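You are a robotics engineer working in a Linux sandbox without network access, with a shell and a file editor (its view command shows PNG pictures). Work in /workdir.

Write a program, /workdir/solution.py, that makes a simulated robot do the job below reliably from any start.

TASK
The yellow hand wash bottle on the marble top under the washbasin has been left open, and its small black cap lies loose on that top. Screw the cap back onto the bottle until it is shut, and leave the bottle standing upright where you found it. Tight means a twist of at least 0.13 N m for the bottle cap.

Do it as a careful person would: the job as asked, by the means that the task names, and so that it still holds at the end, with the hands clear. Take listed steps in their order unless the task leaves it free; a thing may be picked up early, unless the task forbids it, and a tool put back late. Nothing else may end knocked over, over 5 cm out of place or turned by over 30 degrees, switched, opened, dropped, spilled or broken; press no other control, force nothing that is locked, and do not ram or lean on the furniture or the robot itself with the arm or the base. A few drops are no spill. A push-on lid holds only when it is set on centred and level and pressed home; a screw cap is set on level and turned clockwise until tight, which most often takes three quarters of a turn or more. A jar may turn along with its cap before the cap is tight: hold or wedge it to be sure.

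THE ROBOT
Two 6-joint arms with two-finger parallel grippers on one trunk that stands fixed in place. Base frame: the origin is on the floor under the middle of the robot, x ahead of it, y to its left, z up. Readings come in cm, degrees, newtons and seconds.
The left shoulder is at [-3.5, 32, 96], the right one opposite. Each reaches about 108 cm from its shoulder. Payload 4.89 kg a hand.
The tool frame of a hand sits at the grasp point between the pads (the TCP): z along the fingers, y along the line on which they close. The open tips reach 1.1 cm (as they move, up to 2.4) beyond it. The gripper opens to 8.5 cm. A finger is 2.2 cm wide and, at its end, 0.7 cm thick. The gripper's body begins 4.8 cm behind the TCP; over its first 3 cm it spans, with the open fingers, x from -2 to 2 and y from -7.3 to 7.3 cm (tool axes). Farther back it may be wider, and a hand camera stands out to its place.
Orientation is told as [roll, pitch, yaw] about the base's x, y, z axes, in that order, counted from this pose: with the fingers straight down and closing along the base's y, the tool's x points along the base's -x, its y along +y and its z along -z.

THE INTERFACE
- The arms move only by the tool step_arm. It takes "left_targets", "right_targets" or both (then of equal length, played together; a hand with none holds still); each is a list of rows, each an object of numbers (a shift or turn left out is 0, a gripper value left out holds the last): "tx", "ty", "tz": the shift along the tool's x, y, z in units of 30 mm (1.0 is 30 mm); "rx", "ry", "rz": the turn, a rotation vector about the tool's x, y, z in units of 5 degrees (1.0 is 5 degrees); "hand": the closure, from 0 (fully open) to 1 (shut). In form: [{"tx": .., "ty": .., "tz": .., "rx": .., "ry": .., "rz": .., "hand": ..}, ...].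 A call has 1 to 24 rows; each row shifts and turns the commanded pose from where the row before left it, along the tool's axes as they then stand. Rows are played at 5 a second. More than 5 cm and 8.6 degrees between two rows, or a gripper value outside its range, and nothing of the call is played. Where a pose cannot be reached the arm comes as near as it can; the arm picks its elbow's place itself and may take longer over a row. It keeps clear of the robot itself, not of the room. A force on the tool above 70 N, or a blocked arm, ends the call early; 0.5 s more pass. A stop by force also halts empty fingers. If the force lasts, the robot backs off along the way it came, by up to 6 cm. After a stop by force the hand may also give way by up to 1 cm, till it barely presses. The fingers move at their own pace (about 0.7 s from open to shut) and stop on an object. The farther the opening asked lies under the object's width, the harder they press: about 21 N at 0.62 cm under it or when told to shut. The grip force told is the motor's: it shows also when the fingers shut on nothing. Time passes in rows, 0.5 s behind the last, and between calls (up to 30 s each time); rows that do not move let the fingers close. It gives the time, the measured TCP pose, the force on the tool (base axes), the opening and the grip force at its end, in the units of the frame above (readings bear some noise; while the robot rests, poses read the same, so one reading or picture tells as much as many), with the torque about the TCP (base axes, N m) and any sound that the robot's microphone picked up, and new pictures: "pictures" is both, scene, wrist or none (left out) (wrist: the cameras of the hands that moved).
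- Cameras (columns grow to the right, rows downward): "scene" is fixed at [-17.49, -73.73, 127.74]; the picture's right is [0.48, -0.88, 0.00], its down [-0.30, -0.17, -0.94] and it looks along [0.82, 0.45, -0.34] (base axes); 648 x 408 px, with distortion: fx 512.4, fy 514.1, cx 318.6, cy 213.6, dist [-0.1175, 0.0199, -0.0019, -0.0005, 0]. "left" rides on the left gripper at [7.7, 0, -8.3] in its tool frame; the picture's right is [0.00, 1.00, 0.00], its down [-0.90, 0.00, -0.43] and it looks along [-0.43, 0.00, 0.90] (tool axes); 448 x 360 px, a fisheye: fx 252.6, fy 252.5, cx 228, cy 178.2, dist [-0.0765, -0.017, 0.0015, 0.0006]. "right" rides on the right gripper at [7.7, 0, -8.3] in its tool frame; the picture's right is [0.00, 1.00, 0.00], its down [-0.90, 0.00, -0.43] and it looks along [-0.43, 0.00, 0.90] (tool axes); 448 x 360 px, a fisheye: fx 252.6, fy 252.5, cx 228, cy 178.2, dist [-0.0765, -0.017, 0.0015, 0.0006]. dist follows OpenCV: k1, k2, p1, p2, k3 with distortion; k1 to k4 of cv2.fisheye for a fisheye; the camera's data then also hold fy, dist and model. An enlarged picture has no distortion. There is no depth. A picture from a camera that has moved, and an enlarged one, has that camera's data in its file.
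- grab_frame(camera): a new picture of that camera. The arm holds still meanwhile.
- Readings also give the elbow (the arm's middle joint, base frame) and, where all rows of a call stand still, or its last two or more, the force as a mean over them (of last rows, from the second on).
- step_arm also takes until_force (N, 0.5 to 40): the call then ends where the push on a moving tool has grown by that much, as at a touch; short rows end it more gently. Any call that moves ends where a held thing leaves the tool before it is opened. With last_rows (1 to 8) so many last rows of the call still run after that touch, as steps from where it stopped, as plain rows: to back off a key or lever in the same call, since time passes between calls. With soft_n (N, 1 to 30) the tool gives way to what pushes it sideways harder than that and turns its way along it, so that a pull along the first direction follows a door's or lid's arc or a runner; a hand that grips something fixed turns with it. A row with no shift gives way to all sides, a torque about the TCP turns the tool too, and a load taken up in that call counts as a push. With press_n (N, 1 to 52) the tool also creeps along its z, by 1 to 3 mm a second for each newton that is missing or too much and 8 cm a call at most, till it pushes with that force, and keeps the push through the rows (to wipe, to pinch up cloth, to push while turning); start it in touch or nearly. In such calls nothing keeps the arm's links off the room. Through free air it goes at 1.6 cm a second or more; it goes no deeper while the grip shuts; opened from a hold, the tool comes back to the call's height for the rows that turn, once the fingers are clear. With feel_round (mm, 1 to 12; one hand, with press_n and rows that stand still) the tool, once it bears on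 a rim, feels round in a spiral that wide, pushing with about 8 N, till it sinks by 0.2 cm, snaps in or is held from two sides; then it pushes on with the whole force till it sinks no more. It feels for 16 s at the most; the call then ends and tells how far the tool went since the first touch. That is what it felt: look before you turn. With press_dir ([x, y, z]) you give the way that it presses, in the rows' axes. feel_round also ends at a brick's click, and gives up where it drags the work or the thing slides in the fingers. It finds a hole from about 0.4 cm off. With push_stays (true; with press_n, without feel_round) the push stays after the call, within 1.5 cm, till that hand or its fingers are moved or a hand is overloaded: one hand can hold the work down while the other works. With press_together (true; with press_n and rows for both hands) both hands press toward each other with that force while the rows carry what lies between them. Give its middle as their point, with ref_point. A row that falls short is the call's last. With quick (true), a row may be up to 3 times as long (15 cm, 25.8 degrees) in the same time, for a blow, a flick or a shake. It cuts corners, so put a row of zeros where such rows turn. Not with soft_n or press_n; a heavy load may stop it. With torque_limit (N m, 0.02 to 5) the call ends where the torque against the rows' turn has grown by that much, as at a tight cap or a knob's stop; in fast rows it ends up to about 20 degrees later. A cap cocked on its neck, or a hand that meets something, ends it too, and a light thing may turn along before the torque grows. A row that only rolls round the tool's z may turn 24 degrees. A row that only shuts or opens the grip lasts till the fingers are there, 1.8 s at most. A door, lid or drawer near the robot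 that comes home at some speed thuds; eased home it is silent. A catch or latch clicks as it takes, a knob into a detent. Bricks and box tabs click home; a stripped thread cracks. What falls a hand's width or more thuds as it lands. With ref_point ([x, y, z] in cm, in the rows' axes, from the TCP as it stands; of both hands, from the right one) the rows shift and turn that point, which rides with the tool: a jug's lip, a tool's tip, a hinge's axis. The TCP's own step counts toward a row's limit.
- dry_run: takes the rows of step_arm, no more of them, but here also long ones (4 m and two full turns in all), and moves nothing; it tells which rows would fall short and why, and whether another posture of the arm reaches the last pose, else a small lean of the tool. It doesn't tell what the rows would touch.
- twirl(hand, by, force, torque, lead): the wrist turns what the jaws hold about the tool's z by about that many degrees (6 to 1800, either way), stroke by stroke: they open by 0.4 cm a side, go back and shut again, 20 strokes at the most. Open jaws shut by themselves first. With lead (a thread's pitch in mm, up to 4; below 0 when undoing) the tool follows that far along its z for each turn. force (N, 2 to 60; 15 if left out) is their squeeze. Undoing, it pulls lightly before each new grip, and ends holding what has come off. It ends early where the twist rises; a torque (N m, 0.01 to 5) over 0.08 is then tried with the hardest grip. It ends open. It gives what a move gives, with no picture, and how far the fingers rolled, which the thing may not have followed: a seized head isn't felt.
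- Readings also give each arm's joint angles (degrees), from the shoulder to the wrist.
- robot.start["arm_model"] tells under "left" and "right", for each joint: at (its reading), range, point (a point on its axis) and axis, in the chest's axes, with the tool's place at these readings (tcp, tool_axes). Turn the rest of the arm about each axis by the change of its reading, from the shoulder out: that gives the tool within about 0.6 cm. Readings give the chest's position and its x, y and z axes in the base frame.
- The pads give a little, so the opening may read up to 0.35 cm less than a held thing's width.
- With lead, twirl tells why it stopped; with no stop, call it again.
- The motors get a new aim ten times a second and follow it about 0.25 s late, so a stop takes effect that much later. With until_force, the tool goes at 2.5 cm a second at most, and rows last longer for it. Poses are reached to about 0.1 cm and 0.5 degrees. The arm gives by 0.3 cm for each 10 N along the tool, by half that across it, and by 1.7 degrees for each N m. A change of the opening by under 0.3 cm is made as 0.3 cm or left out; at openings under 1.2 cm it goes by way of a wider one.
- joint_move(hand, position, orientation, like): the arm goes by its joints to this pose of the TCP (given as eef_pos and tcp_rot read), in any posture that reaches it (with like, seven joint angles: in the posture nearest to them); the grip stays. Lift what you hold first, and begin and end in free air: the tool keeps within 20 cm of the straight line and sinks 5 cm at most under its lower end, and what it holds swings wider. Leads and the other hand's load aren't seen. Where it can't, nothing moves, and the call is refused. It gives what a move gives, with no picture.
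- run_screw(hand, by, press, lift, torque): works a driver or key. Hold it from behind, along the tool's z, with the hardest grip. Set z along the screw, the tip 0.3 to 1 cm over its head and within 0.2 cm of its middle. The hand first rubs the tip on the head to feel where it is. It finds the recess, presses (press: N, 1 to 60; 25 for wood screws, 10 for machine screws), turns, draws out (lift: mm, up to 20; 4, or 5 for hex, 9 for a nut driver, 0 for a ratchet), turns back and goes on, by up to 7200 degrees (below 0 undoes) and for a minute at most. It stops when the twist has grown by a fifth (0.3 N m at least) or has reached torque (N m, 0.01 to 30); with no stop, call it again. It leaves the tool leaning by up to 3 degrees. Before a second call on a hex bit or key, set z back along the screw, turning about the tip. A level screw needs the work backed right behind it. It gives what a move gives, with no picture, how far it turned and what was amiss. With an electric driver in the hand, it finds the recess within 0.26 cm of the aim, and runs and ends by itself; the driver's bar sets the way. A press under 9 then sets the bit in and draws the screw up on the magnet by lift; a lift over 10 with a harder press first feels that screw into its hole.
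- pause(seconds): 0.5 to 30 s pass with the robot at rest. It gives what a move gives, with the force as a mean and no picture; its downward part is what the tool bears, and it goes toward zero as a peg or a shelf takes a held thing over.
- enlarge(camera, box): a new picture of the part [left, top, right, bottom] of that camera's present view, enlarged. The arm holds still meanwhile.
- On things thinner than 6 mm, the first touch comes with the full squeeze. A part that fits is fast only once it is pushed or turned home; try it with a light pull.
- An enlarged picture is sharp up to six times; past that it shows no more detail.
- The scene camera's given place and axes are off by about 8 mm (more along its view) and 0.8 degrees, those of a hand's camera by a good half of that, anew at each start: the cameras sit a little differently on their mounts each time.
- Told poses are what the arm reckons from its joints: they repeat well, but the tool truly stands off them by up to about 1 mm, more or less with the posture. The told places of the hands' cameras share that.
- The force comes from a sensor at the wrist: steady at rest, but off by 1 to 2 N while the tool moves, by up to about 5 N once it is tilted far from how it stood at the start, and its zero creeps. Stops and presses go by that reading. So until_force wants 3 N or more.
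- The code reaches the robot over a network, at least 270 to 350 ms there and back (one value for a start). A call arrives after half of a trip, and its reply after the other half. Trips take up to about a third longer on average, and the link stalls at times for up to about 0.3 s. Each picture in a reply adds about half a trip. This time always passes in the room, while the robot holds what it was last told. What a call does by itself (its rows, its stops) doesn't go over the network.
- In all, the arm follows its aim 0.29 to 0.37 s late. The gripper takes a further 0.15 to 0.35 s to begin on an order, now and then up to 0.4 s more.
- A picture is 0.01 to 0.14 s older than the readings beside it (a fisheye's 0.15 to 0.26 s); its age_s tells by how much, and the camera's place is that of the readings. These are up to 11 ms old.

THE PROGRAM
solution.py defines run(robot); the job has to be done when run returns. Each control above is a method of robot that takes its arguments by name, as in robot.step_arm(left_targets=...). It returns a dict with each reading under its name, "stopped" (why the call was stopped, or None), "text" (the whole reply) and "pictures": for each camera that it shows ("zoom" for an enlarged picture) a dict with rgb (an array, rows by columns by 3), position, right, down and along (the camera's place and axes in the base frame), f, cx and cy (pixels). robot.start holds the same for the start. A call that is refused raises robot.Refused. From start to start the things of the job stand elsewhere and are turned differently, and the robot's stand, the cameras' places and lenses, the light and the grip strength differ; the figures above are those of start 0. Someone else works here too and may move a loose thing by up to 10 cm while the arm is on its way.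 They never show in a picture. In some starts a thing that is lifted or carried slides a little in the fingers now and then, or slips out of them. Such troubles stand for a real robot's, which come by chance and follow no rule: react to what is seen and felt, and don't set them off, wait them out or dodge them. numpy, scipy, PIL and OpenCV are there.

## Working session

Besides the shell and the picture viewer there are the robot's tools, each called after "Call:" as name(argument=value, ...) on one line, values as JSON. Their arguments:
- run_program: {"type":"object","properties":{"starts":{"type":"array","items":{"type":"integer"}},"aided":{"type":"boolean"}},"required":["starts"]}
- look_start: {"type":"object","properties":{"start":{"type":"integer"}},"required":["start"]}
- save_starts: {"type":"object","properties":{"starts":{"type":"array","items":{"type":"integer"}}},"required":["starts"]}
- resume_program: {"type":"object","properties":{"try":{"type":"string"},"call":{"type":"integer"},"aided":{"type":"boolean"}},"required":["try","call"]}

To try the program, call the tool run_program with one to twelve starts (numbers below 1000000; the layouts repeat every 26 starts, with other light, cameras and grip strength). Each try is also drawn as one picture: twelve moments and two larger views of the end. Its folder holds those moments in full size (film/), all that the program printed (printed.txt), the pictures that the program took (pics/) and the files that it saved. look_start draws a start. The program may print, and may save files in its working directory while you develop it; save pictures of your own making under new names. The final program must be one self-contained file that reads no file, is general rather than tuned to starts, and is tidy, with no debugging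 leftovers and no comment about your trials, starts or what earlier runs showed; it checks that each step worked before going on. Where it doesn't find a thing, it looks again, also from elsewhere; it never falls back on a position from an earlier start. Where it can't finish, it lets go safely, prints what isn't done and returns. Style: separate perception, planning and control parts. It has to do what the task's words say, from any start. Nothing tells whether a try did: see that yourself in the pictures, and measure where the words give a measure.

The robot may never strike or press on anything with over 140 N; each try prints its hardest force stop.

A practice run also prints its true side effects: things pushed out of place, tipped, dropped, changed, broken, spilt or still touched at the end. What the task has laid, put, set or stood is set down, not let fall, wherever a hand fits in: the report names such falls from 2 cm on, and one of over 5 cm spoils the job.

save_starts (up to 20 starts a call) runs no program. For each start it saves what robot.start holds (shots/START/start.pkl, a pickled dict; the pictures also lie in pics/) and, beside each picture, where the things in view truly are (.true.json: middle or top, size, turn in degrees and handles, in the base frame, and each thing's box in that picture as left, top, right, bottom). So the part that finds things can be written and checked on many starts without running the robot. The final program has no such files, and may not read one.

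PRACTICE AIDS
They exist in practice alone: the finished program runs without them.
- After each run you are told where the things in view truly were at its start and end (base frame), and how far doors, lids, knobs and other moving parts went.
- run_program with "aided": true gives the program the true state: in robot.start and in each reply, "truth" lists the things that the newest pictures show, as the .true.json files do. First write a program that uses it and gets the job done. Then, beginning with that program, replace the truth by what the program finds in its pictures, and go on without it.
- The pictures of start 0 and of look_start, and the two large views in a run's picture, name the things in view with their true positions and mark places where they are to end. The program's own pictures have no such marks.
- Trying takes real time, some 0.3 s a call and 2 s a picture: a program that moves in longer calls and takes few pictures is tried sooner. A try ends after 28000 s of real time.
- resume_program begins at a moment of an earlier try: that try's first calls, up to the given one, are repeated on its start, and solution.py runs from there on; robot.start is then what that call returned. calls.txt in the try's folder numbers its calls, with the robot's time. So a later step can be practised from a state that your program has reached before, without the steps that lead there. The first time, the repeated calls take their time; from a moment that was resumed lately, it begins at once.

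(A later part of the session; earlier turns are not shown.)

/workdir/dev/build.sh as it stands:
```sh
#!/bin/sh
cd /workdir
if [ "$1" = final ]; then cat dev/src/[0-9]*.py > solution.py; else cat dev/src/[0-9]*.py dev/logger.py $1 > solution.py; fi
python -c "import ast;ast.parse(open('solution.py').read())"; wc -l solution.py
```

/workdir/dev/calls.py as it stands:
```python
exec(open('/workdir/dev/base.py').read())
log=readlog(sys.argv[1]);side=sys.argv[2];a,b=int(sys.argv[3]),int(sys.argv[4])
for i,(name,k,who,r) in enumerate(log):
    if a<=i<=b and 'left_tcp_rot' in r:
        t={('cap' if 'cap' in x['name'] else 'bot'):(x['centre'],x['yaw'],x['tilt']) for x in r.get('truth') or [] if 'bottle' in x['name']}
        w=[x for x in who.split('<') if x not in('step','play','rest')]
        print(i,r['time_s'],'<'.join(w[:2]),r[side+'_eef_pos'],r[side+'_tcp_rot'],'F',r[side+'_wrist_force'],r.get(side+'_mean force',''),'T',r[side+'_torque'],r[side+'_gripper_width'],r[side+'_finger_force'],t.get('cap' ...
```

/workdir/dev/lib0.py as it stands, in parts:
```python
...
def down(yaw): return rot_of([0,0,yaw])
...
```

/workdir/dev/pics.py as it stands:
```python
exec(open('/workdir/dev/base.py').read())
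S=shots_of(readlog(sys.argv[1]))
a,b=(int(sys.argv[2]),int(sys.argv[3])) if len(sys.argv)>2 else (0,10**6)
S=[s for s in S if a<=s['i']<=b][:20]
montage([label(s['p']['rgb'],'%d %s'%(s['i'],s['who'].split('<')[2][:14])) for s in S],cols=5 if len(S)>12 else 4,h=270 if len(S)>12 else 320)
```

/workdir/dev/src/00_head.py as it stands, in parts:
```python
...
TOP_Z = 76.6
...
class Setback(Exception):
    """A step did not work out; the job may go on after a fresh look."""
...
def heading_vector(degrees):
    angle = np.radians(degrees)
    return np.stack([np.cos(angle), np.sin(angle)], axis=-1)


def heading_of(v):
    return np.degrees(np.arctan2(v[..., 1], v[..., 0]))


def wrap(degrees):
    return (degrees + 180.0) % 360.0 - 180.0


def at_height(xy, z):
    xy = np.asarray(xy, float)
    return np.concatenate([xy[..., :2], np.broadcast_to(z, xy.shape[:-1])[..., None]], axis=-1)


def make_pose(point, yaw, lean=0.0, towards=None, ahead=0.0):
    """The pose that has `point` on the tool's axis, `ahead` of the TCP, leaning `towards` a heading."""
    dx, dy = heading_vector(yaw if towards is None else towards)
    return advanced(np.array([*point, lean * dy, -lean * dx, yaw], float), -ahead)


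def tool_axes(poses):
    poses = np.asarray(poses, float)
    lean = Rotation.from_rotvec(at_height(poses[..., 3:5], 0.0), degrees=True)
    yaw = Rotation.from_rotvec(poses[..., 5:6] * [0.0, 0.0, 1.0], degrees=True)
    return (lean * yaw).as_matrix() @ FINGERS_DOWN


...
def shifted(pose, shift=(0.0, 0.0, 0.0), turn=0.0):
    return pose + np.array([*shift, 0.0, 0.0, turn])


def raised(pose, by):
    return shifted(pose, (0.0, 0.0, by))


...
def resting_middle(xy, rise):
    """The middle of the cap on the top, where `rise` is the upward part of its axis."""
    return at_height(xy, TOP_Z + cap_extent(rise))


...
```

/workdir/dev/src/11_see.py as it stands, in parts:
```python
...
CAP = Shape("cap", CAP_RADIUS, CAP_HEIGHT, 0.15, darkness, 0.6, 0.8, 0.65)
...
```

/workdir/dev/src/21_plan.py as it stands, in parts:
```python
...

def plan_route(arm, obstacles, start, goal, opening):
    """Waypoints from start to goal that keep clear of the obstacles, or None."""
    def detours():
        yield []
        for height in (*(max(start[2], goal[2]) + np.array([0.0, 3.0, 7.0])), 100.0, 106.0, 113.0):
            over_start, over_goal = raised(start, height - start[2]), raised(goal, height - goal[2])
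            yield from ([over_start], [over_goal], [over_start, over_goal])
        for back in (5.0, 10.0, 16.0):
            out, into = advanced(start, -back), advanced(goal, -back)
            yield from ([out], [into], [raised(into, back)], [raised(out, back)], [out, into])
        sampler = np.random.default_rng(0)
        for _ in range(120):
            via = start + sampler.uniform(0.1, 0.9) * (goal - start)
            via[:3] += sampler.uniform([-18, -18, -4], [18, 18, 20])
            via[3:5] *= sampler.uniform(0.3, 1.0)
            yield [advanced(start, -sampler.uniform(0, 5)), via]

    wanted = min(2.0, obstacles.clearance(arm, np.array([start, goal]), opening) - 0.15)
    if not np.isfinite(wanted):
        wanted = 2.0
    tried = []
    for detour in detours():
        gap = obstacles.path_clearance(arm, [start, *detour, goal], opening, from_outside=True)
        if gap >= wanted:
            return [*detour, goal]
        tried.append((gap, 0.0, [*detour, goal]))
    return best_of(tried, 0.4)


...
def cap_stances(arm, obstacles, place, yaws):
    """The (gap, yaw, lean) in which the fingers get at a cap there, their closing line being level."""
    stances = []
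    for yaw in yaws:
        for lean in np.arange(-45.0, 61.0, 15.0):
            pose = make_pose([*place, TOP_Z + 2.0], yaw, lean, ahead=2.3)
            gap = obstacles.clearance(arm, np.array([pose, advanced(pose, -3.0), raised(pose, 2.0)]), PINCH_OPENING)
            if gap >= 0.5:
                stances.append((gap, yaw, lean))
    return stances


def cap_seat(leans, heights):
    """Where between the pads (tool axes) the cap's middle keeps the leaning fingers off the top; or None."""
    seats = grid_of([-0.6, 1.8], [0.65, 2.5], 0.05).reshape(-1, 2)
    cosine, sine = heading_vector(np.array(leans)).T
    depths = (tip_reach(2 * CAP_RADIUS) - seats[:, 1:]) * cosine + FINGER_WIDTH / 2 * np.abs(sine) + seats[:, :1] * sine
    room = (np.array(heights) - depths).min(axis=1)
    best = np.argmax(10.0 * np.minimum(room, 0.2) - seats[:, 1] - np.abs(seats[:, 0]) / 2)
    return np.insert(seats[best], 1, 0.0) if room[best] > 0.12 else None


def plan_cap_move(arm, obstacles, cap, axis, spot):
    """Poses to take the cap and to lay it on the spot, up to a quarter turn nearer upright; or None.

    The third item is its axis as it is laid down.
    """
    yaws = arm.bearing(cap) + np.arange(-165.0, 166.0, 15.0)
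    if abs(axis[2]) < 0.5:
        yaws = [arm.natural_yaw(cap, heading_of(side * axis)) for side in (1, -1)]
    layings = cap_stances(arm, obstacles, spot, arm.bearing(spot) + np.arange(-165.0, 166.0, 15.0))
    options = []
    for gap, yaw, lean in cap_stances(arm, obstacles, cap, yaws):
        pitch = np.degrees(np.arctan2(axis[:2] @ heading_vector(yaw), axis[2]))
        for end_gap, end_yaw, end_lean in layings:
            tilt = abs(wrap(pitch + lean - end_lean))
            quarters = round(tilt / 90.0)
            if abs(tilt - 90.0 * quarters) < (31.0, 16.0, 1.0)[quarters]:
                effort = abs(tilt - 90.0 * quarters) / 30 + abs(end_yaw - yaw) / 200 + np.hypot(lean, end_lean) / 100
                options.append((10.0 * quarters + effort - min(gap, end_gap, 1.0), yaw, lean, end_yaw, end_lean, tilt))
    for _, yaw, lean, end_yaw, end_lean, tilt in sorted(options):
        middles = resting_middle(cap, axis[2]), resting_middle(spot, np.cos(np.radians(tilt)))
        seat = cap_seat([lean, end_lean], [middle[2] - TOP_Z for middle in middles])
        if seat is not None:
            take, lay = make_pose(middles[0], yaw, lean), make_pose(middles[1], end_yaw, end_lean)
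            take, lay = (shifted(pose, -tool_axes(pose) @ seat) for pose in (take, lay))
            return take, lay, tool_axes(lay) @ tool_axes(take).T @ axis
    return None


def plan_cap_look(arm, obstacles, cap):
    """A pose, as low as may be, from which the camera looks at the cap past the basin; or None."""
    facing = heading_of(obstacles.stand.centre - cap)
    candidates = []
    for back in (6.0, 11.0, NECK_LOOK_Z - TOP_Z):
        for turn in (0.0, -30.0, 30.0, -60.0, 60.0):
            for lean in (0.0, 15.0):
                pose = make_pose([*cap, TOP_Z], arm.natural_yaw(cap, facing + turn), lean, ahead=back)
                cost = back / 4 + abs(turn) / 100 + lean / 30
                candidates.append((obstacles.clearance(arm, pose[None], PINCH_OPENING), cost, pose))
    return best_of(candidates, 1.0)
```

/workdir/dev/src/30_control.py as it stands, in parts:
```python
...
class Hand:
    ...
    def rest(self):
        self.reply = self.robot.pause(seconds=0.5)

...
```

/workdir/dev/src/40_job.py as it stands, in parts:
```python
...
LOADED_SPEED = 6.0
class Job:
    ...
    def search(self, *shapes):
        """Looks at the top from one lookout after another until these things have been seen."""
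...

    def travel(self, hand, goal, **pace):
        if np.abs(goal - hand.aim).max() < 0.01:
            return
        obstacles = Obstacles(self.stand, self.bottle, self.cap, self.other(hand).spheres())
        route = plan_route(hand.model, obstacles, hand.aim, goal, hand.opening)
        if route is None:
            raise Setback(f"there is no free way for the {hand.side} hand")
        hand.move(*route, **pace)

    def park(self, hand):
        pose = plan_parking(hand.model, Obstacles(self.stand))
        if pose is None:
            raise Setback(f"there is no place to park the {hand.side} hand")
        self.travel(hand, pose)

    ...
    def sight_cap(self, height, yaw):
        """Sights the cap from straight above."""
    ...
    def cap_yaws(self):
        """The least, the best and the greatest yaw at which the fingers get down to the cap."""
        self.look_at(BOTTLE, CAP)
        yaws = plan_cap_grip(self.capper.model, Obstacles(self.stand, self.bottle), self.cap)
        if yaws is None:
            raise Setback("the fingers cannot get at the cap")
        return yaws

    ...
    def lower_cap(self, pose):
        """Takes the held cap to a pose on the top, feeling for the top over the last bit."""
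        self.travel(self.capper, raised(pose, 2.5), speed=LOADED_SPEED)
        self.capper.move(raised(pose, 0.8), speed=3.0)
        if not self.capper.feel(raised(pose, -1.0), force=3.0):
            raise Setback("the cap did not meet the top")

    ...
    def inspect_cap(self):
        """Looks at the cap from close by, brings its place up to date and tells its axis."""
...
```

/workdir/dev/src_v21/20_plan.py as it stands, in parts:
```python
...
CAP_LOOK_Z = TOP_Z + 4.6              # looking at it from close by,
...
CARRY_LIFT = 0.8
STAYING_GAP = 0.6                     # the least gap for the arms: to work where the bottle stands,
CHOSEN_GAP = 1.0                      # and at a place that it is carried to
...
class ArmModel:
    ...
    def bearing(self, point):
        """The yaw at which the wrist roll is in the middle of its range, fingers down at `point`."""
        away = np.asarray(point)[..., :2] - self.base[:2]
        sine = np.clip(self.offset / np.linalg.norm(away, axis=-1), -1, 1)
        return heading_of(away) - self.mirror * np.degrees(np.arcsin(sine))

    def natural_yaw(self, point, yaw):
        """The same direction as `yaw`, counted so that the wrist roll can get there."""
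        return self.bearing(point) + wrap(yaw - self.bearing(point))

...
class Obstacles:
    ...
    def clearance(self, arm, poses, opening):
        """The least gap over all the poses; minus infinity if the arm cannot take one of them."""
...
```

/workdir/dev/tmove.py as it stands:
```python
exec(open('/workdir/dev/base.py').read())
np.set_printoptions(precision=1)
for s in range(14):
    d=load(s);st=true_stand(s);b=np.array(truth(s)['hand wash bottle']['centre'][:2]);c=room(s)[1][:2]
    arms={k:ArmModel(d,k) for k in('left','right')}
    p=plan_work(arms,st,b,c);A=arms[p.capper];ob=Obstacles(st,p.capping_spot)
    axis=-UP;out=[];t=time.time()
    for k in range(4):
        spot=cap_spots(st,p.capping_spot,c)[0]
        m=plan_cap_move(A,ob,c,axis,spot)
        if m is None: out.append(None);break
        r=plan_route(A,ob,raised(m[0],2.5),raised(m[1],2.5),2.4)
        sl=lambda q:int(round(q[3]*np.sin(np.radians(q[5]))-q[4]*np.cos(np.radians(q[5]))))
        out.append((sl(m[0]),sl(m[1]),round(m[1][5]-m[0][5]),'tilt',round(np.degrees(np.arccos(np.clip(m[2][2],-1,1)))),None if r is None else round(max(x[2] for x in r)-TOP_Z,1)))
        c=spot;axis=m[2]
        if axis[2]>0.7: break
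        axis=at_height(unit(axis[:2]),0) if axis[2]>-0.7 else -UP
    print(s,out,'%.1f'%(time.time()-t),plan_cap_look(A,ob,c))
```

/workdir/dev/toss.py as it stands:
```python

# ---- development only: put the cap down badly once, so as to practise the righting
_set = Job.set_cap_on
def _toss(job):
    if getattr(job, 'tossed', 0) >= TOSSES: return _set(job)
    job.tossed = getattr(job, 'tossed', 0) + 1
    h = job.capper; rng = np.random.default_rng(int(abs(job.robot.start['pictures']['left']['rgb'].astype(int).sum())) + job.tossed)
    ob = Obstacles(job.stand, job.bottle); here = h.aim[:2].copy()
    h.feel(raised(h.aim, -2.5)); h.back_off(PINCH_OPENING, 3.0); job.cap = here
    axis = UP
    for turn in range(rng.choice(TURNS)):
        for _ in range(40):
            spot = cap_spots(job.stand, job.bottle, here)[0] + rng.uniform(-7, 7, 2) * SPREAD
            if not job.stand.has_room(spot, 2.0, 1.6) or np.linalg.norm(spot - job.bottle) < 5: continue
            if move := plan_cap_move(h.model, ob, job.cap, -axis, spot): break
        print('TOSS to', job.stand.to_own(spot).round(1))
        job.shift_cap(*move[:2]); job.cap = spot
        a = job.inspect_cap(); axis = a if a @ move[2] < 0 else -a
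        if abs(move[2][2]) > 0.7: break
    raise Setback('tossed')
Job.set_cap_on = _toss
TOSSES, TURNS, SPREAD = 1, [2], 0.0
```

```bash
cd /workdir; cat > dev/ed.py <<'E'
def sub(p,a,b,n=1):
    p='/workdir/dev/src/'+p;s=open(p).read();assert s.count(a)==n,(p,a,s.count(a));open(p,'w').write(s.replace(a,b))
def between(p,a,b,new):
    p='/workdir/dev/src/'+p;s=open(p).read();i=s.index(a);j=s.index(b,i) if b else len(s);open(p,'w').write(s[:i]+new+s[j:])
E
python - <<'E'
exec(open('/workdir/dev/ed.py').read())
between('21_plan.py','def plan_cap_move(','def plan_cap_look','''def cap_turnings(takings, layings, axis):
    """The ways to take the cap and lay it down again so that it comes to rest.

    Each is (quarter turns still to go, effort, taking, laying, pitch), where pitch is the angle from
    upright to the cap's axis as it is laid down, towards the hand's yaw.
    """
    for taking in takings:
        gap, yaw, lean = taking
        pitch = np.degrees(np.arctan2(axis[:2] @ heading_vector(yaw), axis[2]))
        if abs(axis[:2] @ heading_vector(yaw + 90.0)) < 0.1:
            for laying in layings:
                end_gap, end_yaw, end_lean = laying
                end_pitch = wrap(pitch + lean - end_lean)
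                quarters = round(abs(end_pitch) / 90.0)
                topple = abs(abs(end_pitch) - 90.0 * quarters)
                if topple < SAFE_TOPPLE[quarters]:
                    effort = topple / 30 + abs(end_yaw - yaw) / 200 + np.hypot(lean, end_lean) / 100
                    yield quarters, effort - min(gap, end_gap, 1.0), taking, laying, end_pitch


def plan_cap_move(arm, obstacles, cap, axis, spot):
    """Poses to take the cap and to lay it on the spot, as near upright as may be; or None.

    The third item is its axis as it is laid down.
    """
    around = np.arange(-165.0, 166.0, 15.0)
    sideways = [arm.natural_yaw(cap, heading_of(side * axis)) for side in (1, -1)]
    takings = cap_stances(arm, obstacles, cap, arm.bearing(cap) + around if abs(axis[2]) > 0.5 else sideways)
    layings = cap_stances(arm, obstacles, spot, arm.bearing(spot) + around)
    for quarters, _, (_, yaw, lean), (_, end_yaw, end_lean), pitch in sorted(cap_turnings(takings, layings, axis)):
        on_side = at_height(np.sign(pitch) * heading_vector(end_yaw), 0.0)
        if quarters == 1 and not any(turning[0] == 0 for turning in cap_turnings(layings, layings, on_side)):
            continue
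        middles = resting_middle(cap, axis[2]), resting_middle(spot, np.cos(np.radians(pitch)))
        seat = cap_seat([lean, end_lean], [middle[2] - TOP_Z for middle in middles])
        if seat is not None:
            take, lay = make_pose(middles[0], yaw, lean), make_pose(middles[1], end_yaw, end_lean)
            take, lay = (shifted(pose, -tool_axes(pose) @ seat) for pose in (take, lay))
            return take, lay, tool_axes(lay) @ tool_axes(take).T @ axis
    return None


''')
sub('20_plan.py','STAYING_GAP = ','SAFE_TOPPLE = (31.0, 16.0, 1.0)       # how far off upright, its side or its lid the cap may be let go\nSTAYING_GAP = ')
sub('21_plan.py','def plan_route(arm, obstacles, start, goal, opening):\n    """Waypoints from start to goal that keep clear of the obstacles, or None."""','def plan_route(arm, obstacles, start, goal, opening, margin):\n    """Waypoints from start to goal that keep clear of the obstacles, by the margin if they can; or None."""')
sub('21_plan.py','''wanted = min(2.0, obstacles.clearance(arm, np.array([start, goal]), opening) - 0.15)
    if not np.isfinite(wanted):
        wanted = 2.0''','''wanted = min(margin, obstacles.clearance(arm, np.array([start, goal]), opening) - 0.15)
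    if not np.isfinite(wanted):
        wanted = margin''')
sub('40_job.py','def travel(self, hand, goal, **pace):','def travel(self, hand, goal, margin=2.0, **pace):')
sub('40_job.py','hand.aim, goal, hand.opening)','hand.aim, goal, hand.opening, margin)')
sub('40_job.py','raised(pose, 2.5), speed=LOADED_SPEED)','raised(pose, 2.5), margin=0.9, speed=LOADED_SPEED)')
E
sed -i 's/raised(m\[1\],2.5),2.4)/raised(m[1],2.5),2.4,0.9)/; s/round(max(x\[2\] for x in r)-TOP_Z,1)/round(float(max(x[2] for x in r)-TOP_Z),1)/' dev/tmove.py; python dev/tmove.py; sh dev/build.sh dev/toss.py
```

```text
0 [(-45, 45, 1, 'tilt', 90, 5.6), (-45, 45, 0, 'tilt', 0, 4.7)] 0.8 [ 42.4 -41.8  82.6   0.    0.    4.8]
1 [(-45, 45, 0, 'tilt', 90, 5.6), (-45, 45, 0, 'tilt', 0, 4.7)] 0.8 [59.6  5.4 82.6  0.   0.  49.8]
2 [(60, -30, -45, 'tilt', 90, 6.0), (0, 60, -75, 'tilt', 30, 4.4)] 0.6 [69.6  0.4 82.6  0.   0.  49.8]
3 [(60, -30, -15, 'tilt', 90, 6.0), (0, 60, -45, 'tilt', 30, 4.4)] 0.9 [64.6 -4.6 82.6  0.   0.  49.8]
4 [(-45, 45, 0, 'tilt', 90, 5.6), (-45, 45, 0, 'tilt', 0, 4.7)] 0.8 [54.6  0.4 82.6  0.   0.  49.8]
5 [(-45, 45, 0, 'tilt', 90, 5.6), (-45, 45, 0, 'tilt', 0, 4.7)] 0.9 [59.6 10.4 82.6  0.   0.  49.8]
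6 [(60, -30, 16, 'tilt', 90, 9.0), (15, -45, 0, 'tilt', 30, 4.8)] 0.7 [ 38.9 -45.3  82.6   0.    0.    4.8]
7 [(-45, 45, 1, 'tilt', 90, 5.6), (-45, 45, 0, 'tilt', 0, 4.7)] 0.8 [ 46.  -45.3  82.6   0.    0.    4.8]
8 [(60, -30, 0, 'tilt', 90, 6.0), (60, -30, 0, 'tilt', 0, 5.3)] 0.7 [64.6  0.4 82.6  0.   0.  49.8]
9 [(-45, 45, 0, 'tilt', 90, 5.6), (-45, 45, 0, 'tilt', 0, 4.7)] 0.8 [54.6  0.4 82.6  0.   0.  49.8]
10 [(60, -30, 0, 'tilt', 90, 6.0), (60, -30, 0, 'tilt', 0, 5.3)] 0.7 [59.6  0.4 82.6  0.   0.  49.8]
11 [(45, -45, 45, 'tilt', 90, 5.6), (0, 60, 0, 'tilt', 30, 4.4)] 0.8 [58.6  4.3 82.4 11.4 -9.7 49.8]
12 [(-45, 45, 0, 'tilt', 90, 5.6), (-45, 45, 0, 'tilt', 0, 4.7)] 0.7 [54.6 25.4 82.6  0.   0.  49.8]
13 [(45, -45, -15, 'tilt', 90, 5.6), (0, 60, -15, 'tilt', 30, 4.4)] 0.8 [34.6 -4.6 82.6  0.   0.  49.8]
1808 solution.py
```

```bash
cd /workdir; python - <<'E'
s=open('dev/toss.py').read()
s=s.replace("        a = job.inspect_cap();","""        if DATA:
            try: job.search(CAP)
            except Setback as e: print('SEARCH', e)
            job.park(job.holder); job.cap = spot
        a = job.inspect_cap();""").replace("    raise Setback('tossed')","    if DATA: job.sight_cap(CAP_LOOK_Z, job.cap_yaws()[1]); raise RuntimeError('done')\n    raise Setback('tossed')").replace("TOSSES, TURNS, SPREAD = 1, [2], 0.0","TOSSES, TURNS, SPREAD, DATA = 1, [2], 0.0, True")
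open('dev/toss.py','w').write(s)
E
sh dev/build.sh dev/toss.py
```

```text
1813 solution.py
```

Call:
run_program(starts=[27,28,32,37], aided=true)

```text
start 27: the program ran to its end; ended at 321 s after 136 calls; force stops 0; side effects: none; picture: runs/022_start27/film.png
truly, at the start (base frame, cm): hand wash bottle middle [76.3, 4.5, 85.0], turned 117.0 degrees; tap lever middle [91.0, 32.3, 107.1], turned to 0.0 degrees (shut 0.0, open 48.0); temperature knob middle [92.0, 32.3, 112.2], turned to 0.0 degrees (shut -45.0, open 45.0); bottle cap middle [60.0, 5.0, 77.3], turned 0.0 degrees
truly, at the end (base frame, cm): hand wash bottle middle [76.4, 4.5, 85.0], turned 114.0 degrees; bar of soap middle [58.0, -57.0, 79.0], turned -90.0 degrees; soap dish middle [58.0, -57.0, 77.8], turned -90.0 degrees; basin plug middle [71.0, -53.0, 78.1], turned 0.0 degrees
truly, parts that move: tap lever turns from 0 (shut) to 48 (open) degrees: 0 at the start, 0 to 0 on the way, 0 at the end; temperature knob turns from -45 (shut) to 45 (open) degrees: 0 at the start, 0 to 0 on the way, 0 at the end; vanity drawer slides from 0 (shut) to 300 (open) mm: 0 at the start, 0 to 0 on the way, 0 at the end; soap pump slides from 0 (shut) to 13 (open) mm: -0 at the start, -0 to -0 on the way, -0 at the end
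  0 plan_work left [  0.5 -20.3] [  0.5 -20.3] [  0.5 -20.3]
      TRUTH 1 7.9 tle [76.3, 4.5, 85.0] 117.0 0
      TRUTH 1 7.9 cap [60.0, 5.0, 77.3] 0.0 0
  15 fit_mount cap [60.02  5.04] mount [-0.16 -0.39  0.61  0.02 -0.49  0.05] 0.01
  31 fit_mount cap [60.02  5.05] mount [-0.46 -0.5   0.52 -0.09  0.13 -0.36] 0.012
  45 measure_bottle [76.348  4.547] [76.3  4.5]
  57 measure_held_cap [-0.01  0.06  2.5 ] z -15.25
  60 plan_cap_move [array([ 61.6,   3.9,  78.8,  27.4,  35.7, -37.6]), array([ 58.2,   6.5,  79.7, -27.3, -35.8, -37.3]), array([ 0.8, -0.6, -0. ])]
TOSS to [-16.  -18.9]
Setback: the fingers met something on the way to the cap.
  70 examine_cap (array([60.041,  5.085]), array([0., 0., 1.])) true [60.   5.  77.3  0. ]
  84 measure_bottle [76.362  4.544] [76.3  4.5]
  96 measure_held_cap [-0.02  0.07  2.65] z -15.22
  102 measure_held_cap [-0.04  0.05  2.63] z 1.12
  108 measure_held_cap [-0.05  0.04  2.65] z -0.82
      STOP 120 the twist at the wrist rose to the torque asked for
  126 final_twist 0.24 turned 339 grips 33.0 32.9
The bottle is shut and stands at its place.
calls 137 time 320.7

start 28: the program ran to its end; ended at 353 s after 159 calls; force stops 0; side effects: none; picture: runs/022_start28/film.png
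truly, at the start (base frame, cm): hand wash bottle middle [86.9, -1.2, 85.0], turned 45.0 degrees; bottle cap middle [70.0, 0.0, 77.3], turned 0.0 degrees
truly, at the end (base frame, cm): hand wash bottle middle [87.1, -1.3, 85.0], turned 41.0 degrees
truly, parts that move: tap lever turns from 0 (shut) to 48 (open) degrees: 0 at the start, 0 to 0 on the way, 0 at the end; temperature knob turns from -45 (shut) to 45 (open) degrees: 0 at the start, 0 to 0 on the way, 0 at the end; vanity drawer slides from 0 (shut) to 300 (open) mm: 0 at the start, 0 to 0 on the way, 0 at the end
  0 plan_work left [  2.8 -20.8] [ -3.8 -20.9] [ -3.8 -20.9]
      TRUTH 1 7.8 tle [86.9, -1.2, 85.0] 45.0 0
      TRUTH 3 13.6 cap [70.0, 0.0, 77.3] 0.0 0
  5 glance ['cap', 'bottle'] [86.741 -1.691] [69.674 -0.38 ]
  15 fit_mount cap [69.88  0.04] mount [-0.38  0.07  0.3   0.22 -0.25  0.  ] 0.007
  34 plan_work left [ -5.5 -20.9] [ -5.5 -20.9] [ -5.5 -20.9]
  46 fit_mount cap [69.9   0.04] mount [-0.54  0.14  0.25 -0.02  0.08  1.53] 0.015
  58 measure_bottle [79.608 -1.441] [79.7 -1.5]
  70 measure_held_cap [-0.07  0.02  2.54] z -15.27
  73 plan_cap_move [array([ 68.1,   1.4,  77.9, -37.1, -47.2, -38.2]), array([ 69.2,  -0.1,  80.1,  29.8,   3.6, -83.1]), array([-0.1,  1. , -0. ])]
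TOSS to [-16.  -18.9]
Setback: the fingers met something on the way to the cap.
  83 examine_cap (array([69.891, -0.016]), array([0., 0., 1.])) true [70.  -0.1 77.3  0. ]
  95 measure_bottle [79.606 -1.446] [79.7 -1.5]
  107 measure_held_cap [-0.13  0.    2.48] z -15.18
  112 measure_held_cap [-0.11  0.    2.37] z 1.31
  119 measure_held_cap [-0.12  0.03  2.36] z -0.75
      TRUTH 120 234.2 tle [79.9, -1.4, 85.0] 45.0 0
      TRUTH 120 234.2 cap [79.9, -1.4, 93.3] -2.0 0
      TRUTH 131 290.2 tle [79.3, -1.5, 85.0] 41.0 0
      TRUTH 131 290.2 cap [79.3, -1.5, 93.0] -2.0 0
      STOP 131 the twist at the wrist rose to the torque asked for
  137 final_twist 0.23 turned 341 grips 36.2 35.1
The bottle is shut and stands at its place.
calls 160 time 352.8

start 32: the program ran to its end; ended at 341 s after 161 calls; force stops 0; side effects: none; picture: runs/022_start32/film.png
truly, at the start (base frame, cm): hand wash bottle middle [45.8, -52.7, 85.0], turned -120.0 degrees; bottle cap middle [38.9, -45.9, 77.3], turned -45.0 degrees; temperature knob middle [80.8, -49.2, 112.2], turned to 0.0 degrees (shut -45.0, open 45.0)
truly, at the end (base frame, cm): hand wash bottle middle [45.4, -52.8, 85.0], turned -123.0 degrees; bottle cap middle [45.4, -52.8, 93.0], turned -59.0 degrees; temperature knob middle [80.8, -49.2, 112.2], turned to 0.0 degrees (shut -45.0, open 45.0)
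truly, parts that move: temperature knob turns from -45 (shut) to 45 (open) degrees: 0 at the start, 0 to 0 on the way, 0 at the end; vanity drawer slides from 0 (shut) to 300 (open) mm: 0 at the start, 0 to 0 on the way, 0 at the end; tap lever turns from 0 (shut) to 48 (open) degrees: 0 at the start, 0 to 0 on the way, 0 at the end
  0 plan_work right [ -5.9 -19.8] [ -5.9 -19.8] [-10.5 -20.9]
      TRUTH 1 8.5 tle [45.8, -52.7, 85.0] -120.0 0
      TRUTH 1 8.5 cap [38.9, -45.9, 77.3] -45.0 0
  14 fit_mount cap [ 39.  -45.9] mount [-0.17 -0.28 -0.01  0.06 -0.33 -0.09] 0.01
  29 fit_mount cap [ 39.   -45.89] mount [-0.3  -0.39 -0.11 -0.1  -0.02 -0.38] 0.011
  41 measure_bottle [ 45.856 -52.604] [ 45.8 -52.7]
  53 measure_held_cap [-0.05  0.06  2.55] z -15.31
      TRUTH 55 109.6 cap [38.9, -45.9, 77.3] -45.0 0
  56 plan_cap_move [array([ 39. , -43.9,  78.8, -45. ,   0.4, -90.5]), array([  38.1,  -46.3,   79.7,   39.3,  -21.9, -119.2]), array([ 0.5,  0.9, -0. ])]
TOSS to [-16.  -18.9]
Setback: the fingers met something on the way to the cap.
  66 examine_cap (array([ 39.023, -45.794]), array([0., 0., 1.])) true [ 38.9 -45.9  77.3   0. ]
  78 measure_bottle [ 45.855 -52.588] [ 45.8 -52.7]
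  90 measure_held_cap [-0.08  0.05  2.6 ] z -15.31
  95 measure_held_cap [-0.04  0.08  2.56] z 1.07
  107 measure_held_cap [-0.02  0.06  2.55] z -0.00
  113 measure_held_cap [-0.04  0.1   2.58] z -0.85
      TRUTH 114 216.0 tle [45.5, -52.7, 85.0] -120.0 0
      TRUTH 114 216.0 cap [45.5, -52.7, 93.3] -61.0 0
      INHAND 121 234.7 tle [0.18 0.09 9.94 0.1 ] ['haul', 'tighten']
      TRUTH 123 239.2 tle [40.8, -48.8, 85.0] -123.0 0
      TRUTH 123 239.2 cap [40.8, -48.8, 93.1] 119.0 0
      TRUTH 132 287.7 tle [40.9, -48.7, 85.0] -123.0 0
      STOP 132 the twist at the wrist rose to the torque asked for
  138 final_twist 0.23 turned 347 grips 36.8 35.9
      TRUTH 156 333.8 tle [45.4, -52.8, 85.0] -123.0 0
      TRUTH 156 333.8 cap [45.4, -52.8, 93.0] -59.0 0
The bottle is shut and stands at its place.
calls 162 time 341.3

start 37: the program ran to its end; ended at 215 s after 97 calls; force stops 0; side effects: none; picture: runs/022_start37/film.png
truly, at the start (base frame, cm): hand wash bottle middle [68.0, 5.6, 85.0], turned -127.0 degrees; bottle cap middle [60.0, 5.0, 77.3], turned 0.0 degrees; tap lever middle [91.0, 32.3, 107.1], turned to 0.0 degrees (shut 0.0, open 48.0)
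truly, at the end (base frame, cm): hand wash bottle middle [68.0, 5.6, 85.0], turned -127.0 degrees; bottle cap middle [59.2, 5.2, 77.3], turned 55.0 degrees; bar of soap middle [58.0, -57.0, 79.0], turned -90.0 degrees; soap dish middle [58.0, -57.0, 77.8], turned -90.0 degrees; vanity drawer middle [66.8, 23.9, 44.6], slid to 0.0 (shut 0.0, open 30.0); basin plug middle [71.0, -53.0, 78.1], turned 0.0 degrees
truly, parts that move: tap lever turns from 0 (shut) to 48 (open) degrees: 0 at the start, 0 to 0 on the way, 0 at the end; vanity drawer slides from 0 (shut) to 300 (open) mm: 0 at the start, 0 to 0 on the way, 0 at the end
  0 plan_work left [ -6.8 -18.9] [ -6.8 -18.9] [ -6.8 -18.9]
      TRUTH 1 7.1 tle [68.0, 5.6, 85.0] -127.0 0
      TRUTH 1 7.1 cap [60.0, 5.0, 77.3] 0.0 0
  15 fit_mount cap [59.93  5.03] mount [-0.3  -0.11  0.56 -0.07 -0.03  0.01] 0.009
  29 fit_mount cap [59.93  5.03] mount [-0.46 -0.32  0.52 -0.52  0.33  0.01] 0.009
  41 measure_bottle [67.932  5.662] [68.   5.6]
  53 measure_held_cap [ 0.01 -0.04  2.57] z -15.29
      TRUTH 55 112.9 cap [60.0, 5.0, 77.3] 0.0 0
  56 plan_cap_move [array([ 58.9,   5.8,  79.4, -18.3, -23.8, 142.4]), array([ 60. ,   3.6,  79. ,  55.4,  23. , 112.6]), array([-0.4,  0.9, -0. ])]
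TOSS to [-16.  -18.9]
      INHAND 62 135.2 cap [ 0.22 -0.03  2.47  9.  ] ['travel', 'lower_cap']
      TRUTH 65 141.0 cap [58.9, 5.4, 77.8] 23.0 90
  69 glance ['bottle'] [67.996  5.533] [59.192  5.522]
  75 examine_cap (array([58.867,  5.472]), array([-0.342,  0.94 ,  0.   ])) true [58.9  5.4 77.8 90. ]
  75 plan_cap_move [array([ 59. ,   5.2,  79.6,   0. ,   0. , 110. ]), array([ 59.8,   3.9,  78.5,  55.4,  23. , 112.6]), array([-0.2,  0.5,  0.9])]
TOSS to [-16.  -18.9]
      INHAND 80 179.1 cap [-0.2  -0.01  1.76 15.  ] ['travel', 'lower_cap']
      TRUTH 83 184.5 cap [59.2, 5.2, 77.3] 55.0 180
  90 examine_cap (array([59.177,  5.267]), array([0., 0., 1.])) true [ 59.2   5.2  77.3 180. ]
Traceback (most recent call last):
  File "solution.py", line 1779, in run
    try: _run(L)
         ~~~~^^^
  File "solution.py", line 1720, in run
    Job(robot).do()
    ~~~~~~~~~~~~~^^
  File "solution.py", line 1264, in do
    if not self.persist(self.close_bottle, attempts=8):
           ~~~~~~~~~~~~^^^^^^^^^^^^^^^^^^^^^^^^^^^^^^^
  File "solution.py", line 1276, in persist
    step(look_again=attempt > 0)
    ~~~~^^^^^^^^^^^^^^^^^^^^^^^^
  File "solution.py", line 1292, in close_bottle
    self.put_cap_on()
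    ~~~~~~~~~~~~~~~^^
  File "solution.py", line 1405, in put_cap_on
    return self.fetch_and_set_cap()
           ~~~~~~~~~~~~~~~~~~~~~~^^
  File "solution.py", line 1455, in fetch_and_set_cap
    self.set_cap_on()
    ~~~~~~~~~~~~~~~^^
  File "solution.py", line 1810, in _toss
    if DATA: job.sight_cap(CAP_LOOK_Z, job.cap_yaws()[1]); raise RuntimeError('done')
                                                           ^^^^^^^^^^^^^^^^^^^^^^^^^^
RuntimeError: done
calls 98 time 215.2
```

```bash
cd /workdir; python dev/calls.py 022_start27 left 60 66 | cut -c1-170; python dev/calls.py 022_start28 left 73 79| cut -c1-170; python dev/calls.py 022_start32 right 56 62| cut -c1-170;  python dev/calls.py 022_start37 left 56 84| cut -c1-210; ls runs/022_start27/film
```

```text
60 129.6 move<back_off [59.99, 5.01, 82.12] [-0.2, -0.1, -22.6] F [0.0, -0.2, -0.6]  T [0.02, 0.02, -0.02] 3.84 0.2 ([60.0, 5.0, 77.3], 0.0, 0) ([76.3, 4.5, 85.0], 117.0,
61 132.6 move<travel [63.5, 2.29, 81.35] [-0.1, 44.8, -37.7] F [-1.5, -1.6, -2.8]  T [0.23, 0.08, -0.26] 3.84 0.0 ([60.0, 5.0, 77.3], 0.0, 0) ([76.3, 4.5, 85.0], 117.0, 0
62 136.3 feel<shift_cap [61.63, 3.82, 78.99] [-0.1, 45.0, -37.7] F [-1.4, -1.8, -2.9]  T [0.31, 0.09, -0.29] 3.84 0.1 ([60.0, 5.0, 77.3], 0.0, 0) ([76.3, 4.5, 85.0], 117.
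63 137.9 move<back_off [63.61, 2.21, 81.42] [-0.2, 44.9, -37.7] F [-1.9, -1.6, -3.4]  T [0.27, 0.11, -0.29] 3.84 0.1 ([60.0, 5.0, 77.3], 0.0, 0) ([76.3, 4.5, 85.0], 117.0
64 139.7 move<back_off [65.22, 1.03, 83.52] [-0.2, 44.8, -37.7] F [-1.8, -1.2, -2.9]  T [0.22, 0.07, -0.24] 3.84 0.0 ([60.0, 5.0, 77.3], 0.0, 0) ([76.3, 4.5, 85.0], 117.0
65 143.7 move<travel [61.47, 1.55, 108.03] [-0.4, -14.8, 0.2] F [0.1, -0.6, 0.7]  T [0.11, 0.04, 0.02] 3.84 0.2 ([60.0, 5.0, 77.3], 0.0, 0) ([76.3, 4.5, 85.0], 117.0, 0) 
66 145.1 picture<search [61.48, 1.54, 108.02] [-0.4, -14.8, 0.2] F [0.3, -0.5, 0.5] [0.29, -0.33, 0.49] T [0.09, 0.05, 0.02] 3.84 0.1 ([60.0, 5.0, 77.3], 0.0, 0) ([76.3, 
73 149.6 move<back_off [69.8, -0.03, 82.18] [0.0, 0.2, 7.0] F [-0.6, -0.2, -0.8]  T [0.03, -0.09, -0.01] 3.85 0.1 ([70.0, -0.1, 77.3], 0.0, 0) ([79.7, -1.5, 85.0], 45.0, 
74 154.0 move<travel [65.64, 3.27, 79.67] [-0.4, -60.0, -37.7] F [-0.5, -0.7, 2.4]  T [0.22, 0.18, 0.11] 3.85 0.0 ([70.0, -0.1, 77.3], 0.0, 0) ([79.7, -1.5, 85.0], 45.0, 
75 156.7 feel<shift_cap [67.05, 2.14, 78.67] [-0.2, -60.0, -37.8] F [0.2, -0.7, 3.0]  T [0.19, 0.22, 0.01] 3.85 0.1 ([70.0, -0.1, 77.3], 0.0, 0) ([79.7, -1.5, 85.0], 45.0
76 158.2 move<back_off [64.69, 3.97, 80.42] [-0.3, -60.0, -37.7] F [-0.3, -0.5, 2.3]  T [0.2, 0.19, 0.07] 3.85 0.0 ([70.0, -0.1, 77.3], 0.0, 0) ([79.7, -1.5, 85.0], 45.0,
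77 159.7 move<back_off [62.67, 5.6, 81.86] [-0.3, -59.9, -37.7] F [-0.5, -0.7, 1.9]  T [0.18, 0.14, 0.09] 3.85 0.1 ([70.0, -0.1, 77.3], 0.0, 0) ([79.7, -1.5, 85.0], 45.0,
78 163.1 move<travel [71.0, -3.69, 108.04] [0.1, -15.1, -0.2] F [-0.4, 0.0, -0.1]  T [0.0, -0.07, 0.0] 3.85 0.0 ([70.0, -0.1, 77.3], 0.0, 0) ([79.7, -1.5, 85.0], 45.0, 0)
79 164.5 picture<search [71.03, -3.69, 108.03] [0.1, -15.2, -0.2] F [-0.2, 0.1, 0.2] [-0.19, 0.18, 0.17] T [-0.01, -0.03, -0.01] 3.85 0.1 ([70.0, -0.1, 77.3], 0.0, 0) ([7
56 111.1 move<back_off [38.95, -45.87, 82.16] [-0.1, -0.1, -30.8] F [-0.1, 0.8, 0.1]  T [-0.11, -0.01, 0.0] 3.78 0.1 ([38.9, -45.9, 77.3], -45.0, 0) ([45.8, -52.7, 85.0],
57 116.5 move<travel [38.98, -41.46, 81.3] [0.1, -44.9, -90.5] F [0.1, 1.7, 0.1]  T [-0.14, -0.02, -0.03] 3.78 0.0 ([38.9, -45.9, 77.3], -45.0, 0) ([45.8, -52.7, 85.0], -
58 120.2 feel<shift_cap [39.0, -43.81, 78.98] [0.1, -44.8, -90.5] F [0.0, 1.6, 0.5]  T [-0.13, -0.03, -0.01] 3.78 0.0 ([38.9, -45.9, 77.3], -45.0, 0) ([45.8, -52.7, 85.0]
59 121.7 move<back_off [39.0, -41.31, 81.4] [0.1, -44.8, -90.5] F [-0.2, 1.4, -0.5]  T [-0.17, -0.06, -0.02] 3.78 0.1 ([38.9, -45.9, 77.3], -45.0, 0) ([45.8, -52.7, 85.0]
60 123.2 move<back_off [38.96, -39.15, 83.58] [0.1, -44.8, -90.4] F [-0.2, 0.9, -0.4]  T [-0.12, -0.05, -0.01] 3.78 0.1 ([38.9, -45.9, 77.3], -45.0, 0) ([45.8, -52.7, 85.
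61 126.4 move<travel [37.33, -49.27, 107.97] [0.1, -15.2, -45.3] F [0.2, 1.3, 0.1]  T [-0.17, 0.01, -0.04] 3.78 0.2 ([38.9, -45.9, 77.3], -45.0, 0) ([45.8, -52.7, 85.0], 
62 127.8 picture<search [37.33, -49.26, 108.0] [0.1, -15.1, -45.4] F [0.0, 1.3, 0.0] [-0.35, 1.46, 0.05] T [-0.17, -0.02, -0.04] 3.78 0.0 ([38.9, -45.9, 77.3], -45.0, 0) 
56 114.5 move<back_off [59.96, 5.08, 82.11] [-0.1, -0.1, -37.9] F [0.4, -0.2, -0.6]  T [0.03, 0.07, -0.01] 3.75 0.2 ([60.0, 5.0, 77.3], 0.0, 0) ([68.0, 5.6, 85.0], -127.0, 0) 
57 120.8 move<travel [57.91, 6.66, 82.35] [-11.7, 22.9, 114.4] F [-0.9, 2.5, -0.7]  T [-0.38, -0.14, -0.07] 3.75 0.1 ([60.0, 5.0, 77.3], 0.0, 0) ([68.0, 5.6, 85.0], -127.0, 0) 
58 122.6 move<travel [57.56, 6.87, 82.39] [-0.2, 30.0, 142.2] F [-1.0, 2.6, -0.9]  T [-0.4, -0.15, -0.09] 3.75 0.1 ([60.0, 5.0, 77.3], 0.0, 0) ([68.0, 5.6, 85.0], -127.0, 0) 
59 126.0 feel<shift_cap [58.93, 5.85, 79.39] [-0.3, 30.0, 142.1] F [-1.1, 3.3, -0.8]  T [-0.48, -0.16, -0.11] 3.75 0.0 ([60.0, 5.0, 77.3], 0.0, 0) ([68.0, 5.6, 85.0], -127.0, 0) 
60 128.3 set_opening<grip [58.91, 5.84, 79.38] [-0.3, 30.0, 142.1] F [-1.0, 2.8, -0.8] [-1.18, 3.14, -0.9] T [-0.42, -0.14, -0.08] 2.43 20.0 ([60.0, 5.0, 77.3], 0.0, 0) ([68.0, 5.6, 85.0], -127.0, 0) 
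61 130.3 move<shift_cap [58.89, 5.82, 81.87] [-0.3, 30.0, 142.1] F [-0.8, 2.4, -1.7]  T [-0.41, -0.18, -0.09] 2.43 19.5 ([60.0, 5.0, 79.8], 0.0, 0) ([68.0, 5.6, 85.0], -127.0, 0) 
62 135.2 move<travel [59.94, 3.71, 81.63] [-0.4, -60.0, 112.7] F [0.9, -2.1, -0.8]  T [0.19, 0.12, -0.06] 2.43 19.6 ([59.2, 5.6, 80.2], 23.0, 90) ([68.0, 5.6, 85.0], -127.0, 0) 
63 136.8 move<lower_cap [59.97, 3.69, 79.89] [-0.4, -60.0, 112.7] F [0.9, -2.5, 0.0]  T [0.14, 0.08, -0.08] 2.43 20.1 ([59.2, 5.6, 78.5], 23.0, 90) ([68.0, 5.6, 85.0], -127.0, 0) 
64 139.2 feel<lower_cap [59.94, 3.61, 79.19] [-0.4, -60.1, 112.7] F [0.7, -1.4, -0.5]  T [0.16, 0.09, -0.06] 2.43 20.1 ([59.2, 5.5, 77.8], 23.0, 90) ([68.0, 5.6, 85.0], -127.0, 0) stopped in row 8 (left hand): 
65 141.0 set_opening<back_off [59.94, 3.62, 79.19] [-0.4, -60.0, 112.7] F [0.7, -1.7, -1.0] [0.63, -1.54, -0.68] T [0.19, 0.11, -0.07] 3.75 0.0 ([58.9, 5.4, 77.8], 23.0, 90) ([68.0, 5.6, 85.0], -127.0, 0) 
66 142.6 move<back_off [61.13, 0.85, 80.92] [-0.5, -59.9, 112.7] F [0.8, -1.6, -0.5]  T [0.13, 0.1, -0.06] 3.75 0.1 ([58.9, 5.4, 77.8], 23.0, 90) ([68.0, 5.6, 85.0], -127.0, 0) 
67 148.4 move<travel [61.13, 1.45, 108.0] [0.2, -14.8, -0.7] F [0.9, 1.5, -1.3]  T [-0.23, 0.11, -0.08] 3.75 0.1 ([58.9, 5.4, 77.8], 23.0, 90) ([68.0, 5.6, 85.0], -127.0, 0) 
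68 149.8 picture<search [61.13, 1.44, 107.99] [0.2, -14.8, -0.7] F [0.7, 1.7, -1.4] [0.63, 1.61, -1.38] T [-0.27, 0.06, -0.08] 3.75 0.0 ([58.9, 5.4, 77.8], 23.0, 90) ([68.0, 5.6, 85.0], -127.0, 0) 
70 153.8 move<travel [51.32, 20.49, 110.0] [-0.1, 0.0, -0.5] F [0.7, 0.4, -0.5]  T [-0.04, 0.1, 0.01] 3.75 0.1 ([58.9, 5.4, 77.8], 23.0, 90) ([68.0, 5.6, 85.0], -127.0, 0) 
71 155.2 picture<search [51.32, 20.51, 110.0] [0.0, 0.0, -0.5] F [0.7, -0.2, -0.7] [0.7, -0.26, -0.72] T [0.05, 0.09, -0.01] 3.75 0.1 ([58.9, 5.4, 77.8], 23.0, 90) ([68.0, 5.6, 85.0], -127.0, 0) 
73 160.4 move<travel [58.22, 4.33, 82.38] [0.0, -14.9, 49.2] F [0.8, 0.9, -0.5]  T [-0.11, 0.13, -0.02] 3.75 0.1 ([58.9, 5.4, 77.8], 23.0, 90) ([68.0, 5.6, 85.0], -127.0, 0) 
74 161.8 close_up<inspect_cap [58.21, 4.34, 82.39] [0.1, -14.9, 49.2] F [0.9, 0.6, -0.7] [1.09, 0.67, -0.68] T [-0.08, 0.14, -0.01] 3.75 0.0 ([58.9, 5.4, 77.8], 23.0, 90) ([68.0, 5.6, 85.0], -127.0, 0) 
76 166.1 move<travel [58.97, 5.24, 83.12] [0.2, 0.1, 109.9] F [0.4, 0.5, -0.4]  T [-0.07, 0.06, 0.0] 3.75 0.0 ([58.9, 5.4, 77.8], 23.0, 90) ([68.0, 5.6, 85.0], -127.0, 0) 
77 169.5 feel<shift_cap [58.98, 5.23, 79.63] [0.2, 0.1, 109.9] F [0.9, 1.3, 0.5]  T [-0.18, 0.12, 0.0] 3.75 0.1 ([58.9, 5.4, 77.8], 23.0, 90) ([68.0, 5.6, 85.0], -127.0, 0) 
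78 171.7 set_opening<grip [58.98, 5.23, 79.64] [0.2, 0.1, 109.9] F [0.3, 1.4, 0.2] [0.39, 1.14, 0.35] T [-0.2, 0.04, 0.0] 2.48 20.3 ([58.9, 5.4, 77.8], 22.0, 90) ([68.0, 5.6, 85.0], -127.0, 0) 
79 173.7 move<shift_cap [58.98, 5.24, 82.08] [0.2, 0.1, 109.9] F [0.4, 0.1, -0.4]  T [0.0, 0.06, -0.01] 2.48 20.5 ([58.9, 5.4, 80.3], 22.0, 90) ([68.0, 5.6, 85.0], -127.0, 0) 
80 179.1 move<travel [59.81, 3.99, 81.0] [0.5, -60.1, 111.8] F [1.7, -1.5, -0.5]  T [0.11, 0.15, 0.05] 2.43 19.5 ([59.2, 5.5, 80.3], 59.0, 150) ([68.0, 5.6, 85.0], -127.0, 0) 
81 180.8 move<lower_cap [59.83, 3.98, 79.28] [0.5, -60.2, 111.8] F [0.5, -2.1, -0.4]  T [0.16, 0.07, -0.11] 2.43 20.1 ([59.2, 5.5, 78.6], 59.0, 150) ([68.0, 5.6, 85.0], -127.0, 0) 
82 182.9 feel<lower_cap [59.83, 3.97, 78.75] [0.5, -60.2, 111.8] F [0.5, -1.3, 0.5]  T [0.14, 0.07, -0.06] 2.43 19.8 ([59.2, 5.5, 78.0], 59.0, 150) ([68.0, 5.6, 85.0], -127.0, 0) stopped in row 6 (left hand): 
83 184.5 set_opening<back_off [59.83, 3.97, 78.75] [0.5, -60.1, 111.8] F [0.7, -1.5, -0.1] [0.7, -1.27, -0.27] T [0.08, 0.07, -0.06] 3.83 0.1 ([59.2, 5.2, 77.3], 55.0, 180) ([68.0, 5.6, 85.0], -127.0, 0) 
84 186.1 move<back_off [61.01, 1.13, 80.46] [0.4, -60.0, 111.8] F [0.5, -0.7, -0.8]  T [0.11, 0.08, -0.06] 3.83 0.0 ([59.2, 5.2, 77.3], 55.0, 180) ([68.0, 5.6, 85.0], -127.0, 0) 
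00_0s.png
01_22s.png
02_42s.png
03_63s.png
04_83s.png
05_100s.png
06_119s.png
07_144s.png
08_177s.png
09_212s.png
10_255s.png
11_321s.png
```

```bash
cd /workdir; python - <<'E'
exec(open('/workdir/dev/ed.py').read())
sub('21_plan.py','np.abs(sine) + seats[:, :1] * sine','np.abs(sine) - seats[:, :1] * sine')
sub('21_plan.py','np.arange(-45.0, 61.0, 15.0)','np.arange(-60.0, 61.0, 15.0)')
E
python dev/tmove.py | cut -c1-100; sh dev/build.sh dev/toss.py; python dev/pics.py 022_start37 60 100
```

```text
0 [(-45, 45, 1, 'tilt', 90, 5.2), (-45, 45, 0, 'tilt', 0, 5.2)] 0.7 [ 42.4 -41.8  82.6   0.    0.   
1 [(-45, 45, 0, 'tilt', 90, 5.2), (-45, 45, 0, 'tilt', 0, 5.2)] 0.9 [59.6  5.4 82.6  0.   0.  49.8]
2 [(60, -30, -45, 'tilt', 90, 5.4), (0, 60, -75, 'tilt', 30, 4.9)] 0.8 [69.6  0.4 82.6  0.   0.  49.
3 [(-60, 30, -15, 'tilt', 90, 5.4), (0, 60, -45, 'tilt', 30, 4.9)] 0.8 [64.6 -4.6 82.6  0.   0.  49.
4 [(-45, 45, 0, 'tilt', 90, 5.2), (-45, 45, 0, 'tilt', 0, 5.2)] 0.8 [54.6  0.4 82.6  0.   0.  49.8]
5 [(-45, 45, 0, 'tilt', 90, 5.2), (-45, 45, 0, 'tilt', 0, 5.2)] 1.0 [59.6 10.4 82.6  0.   0.  49.8]
6 [(-60, 30, 16, 'tilt', 90, 12.4), (15, -45, 0, 'tilt', 30, 5.2)] 0.8 [ 38.9 -45.3  82.6   0.    0.
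7 [(-45, 45, 1, 'tilt', 90, 5.2), (-45, 45, 0, 'tilt', 0, 5.2)] 0.8 [ 46.  -45.3  82.6   0.    0.   
8 [(-60, 30, 0, 'tilt', 90, 5.4), (60, -30, 0, 'tilt', 0, 5.3)] 0.9 [64.6  0.4 82.6  0.   0.  49.8]
9 [(-45, 45, 0, 'tilt', 90, 5.2), (-45, 45, 0, 'tilt', 0, 5.2)] 0.8 [54.6  0.4 82.6  0.   0.  49.8]
10 [(60, -30, 0, 'tilt', 90, 5.4), (60, -30, 0, 'tilt', 0, 5.3)] 0.9 [59.6  0.4 82.6  0.   0.  49.8]
11 [(45, -45, 45, 'tilt', 90, 5.2), (0, 60, 0, 'tilt', 30, 4.9)] 0.7 [58.6  4.3 82.4 11.4 -9.7 49.8]
12 [(-45, 45, 0, 'tilt', 90, 5.2), (-45, 45, 0, 'tilt', 0, 5.2)] 1.0 [54.6 25.4 82.6  0.   0.  49.8]
13 [(45, -45, -15, 'tilt', 90, 5.2), (0, -60, 0, 'tilt', 30, 4.9)] 0.9 [34.6 -4.6 82.6  0.   0.  49.
1813 solution.py
```

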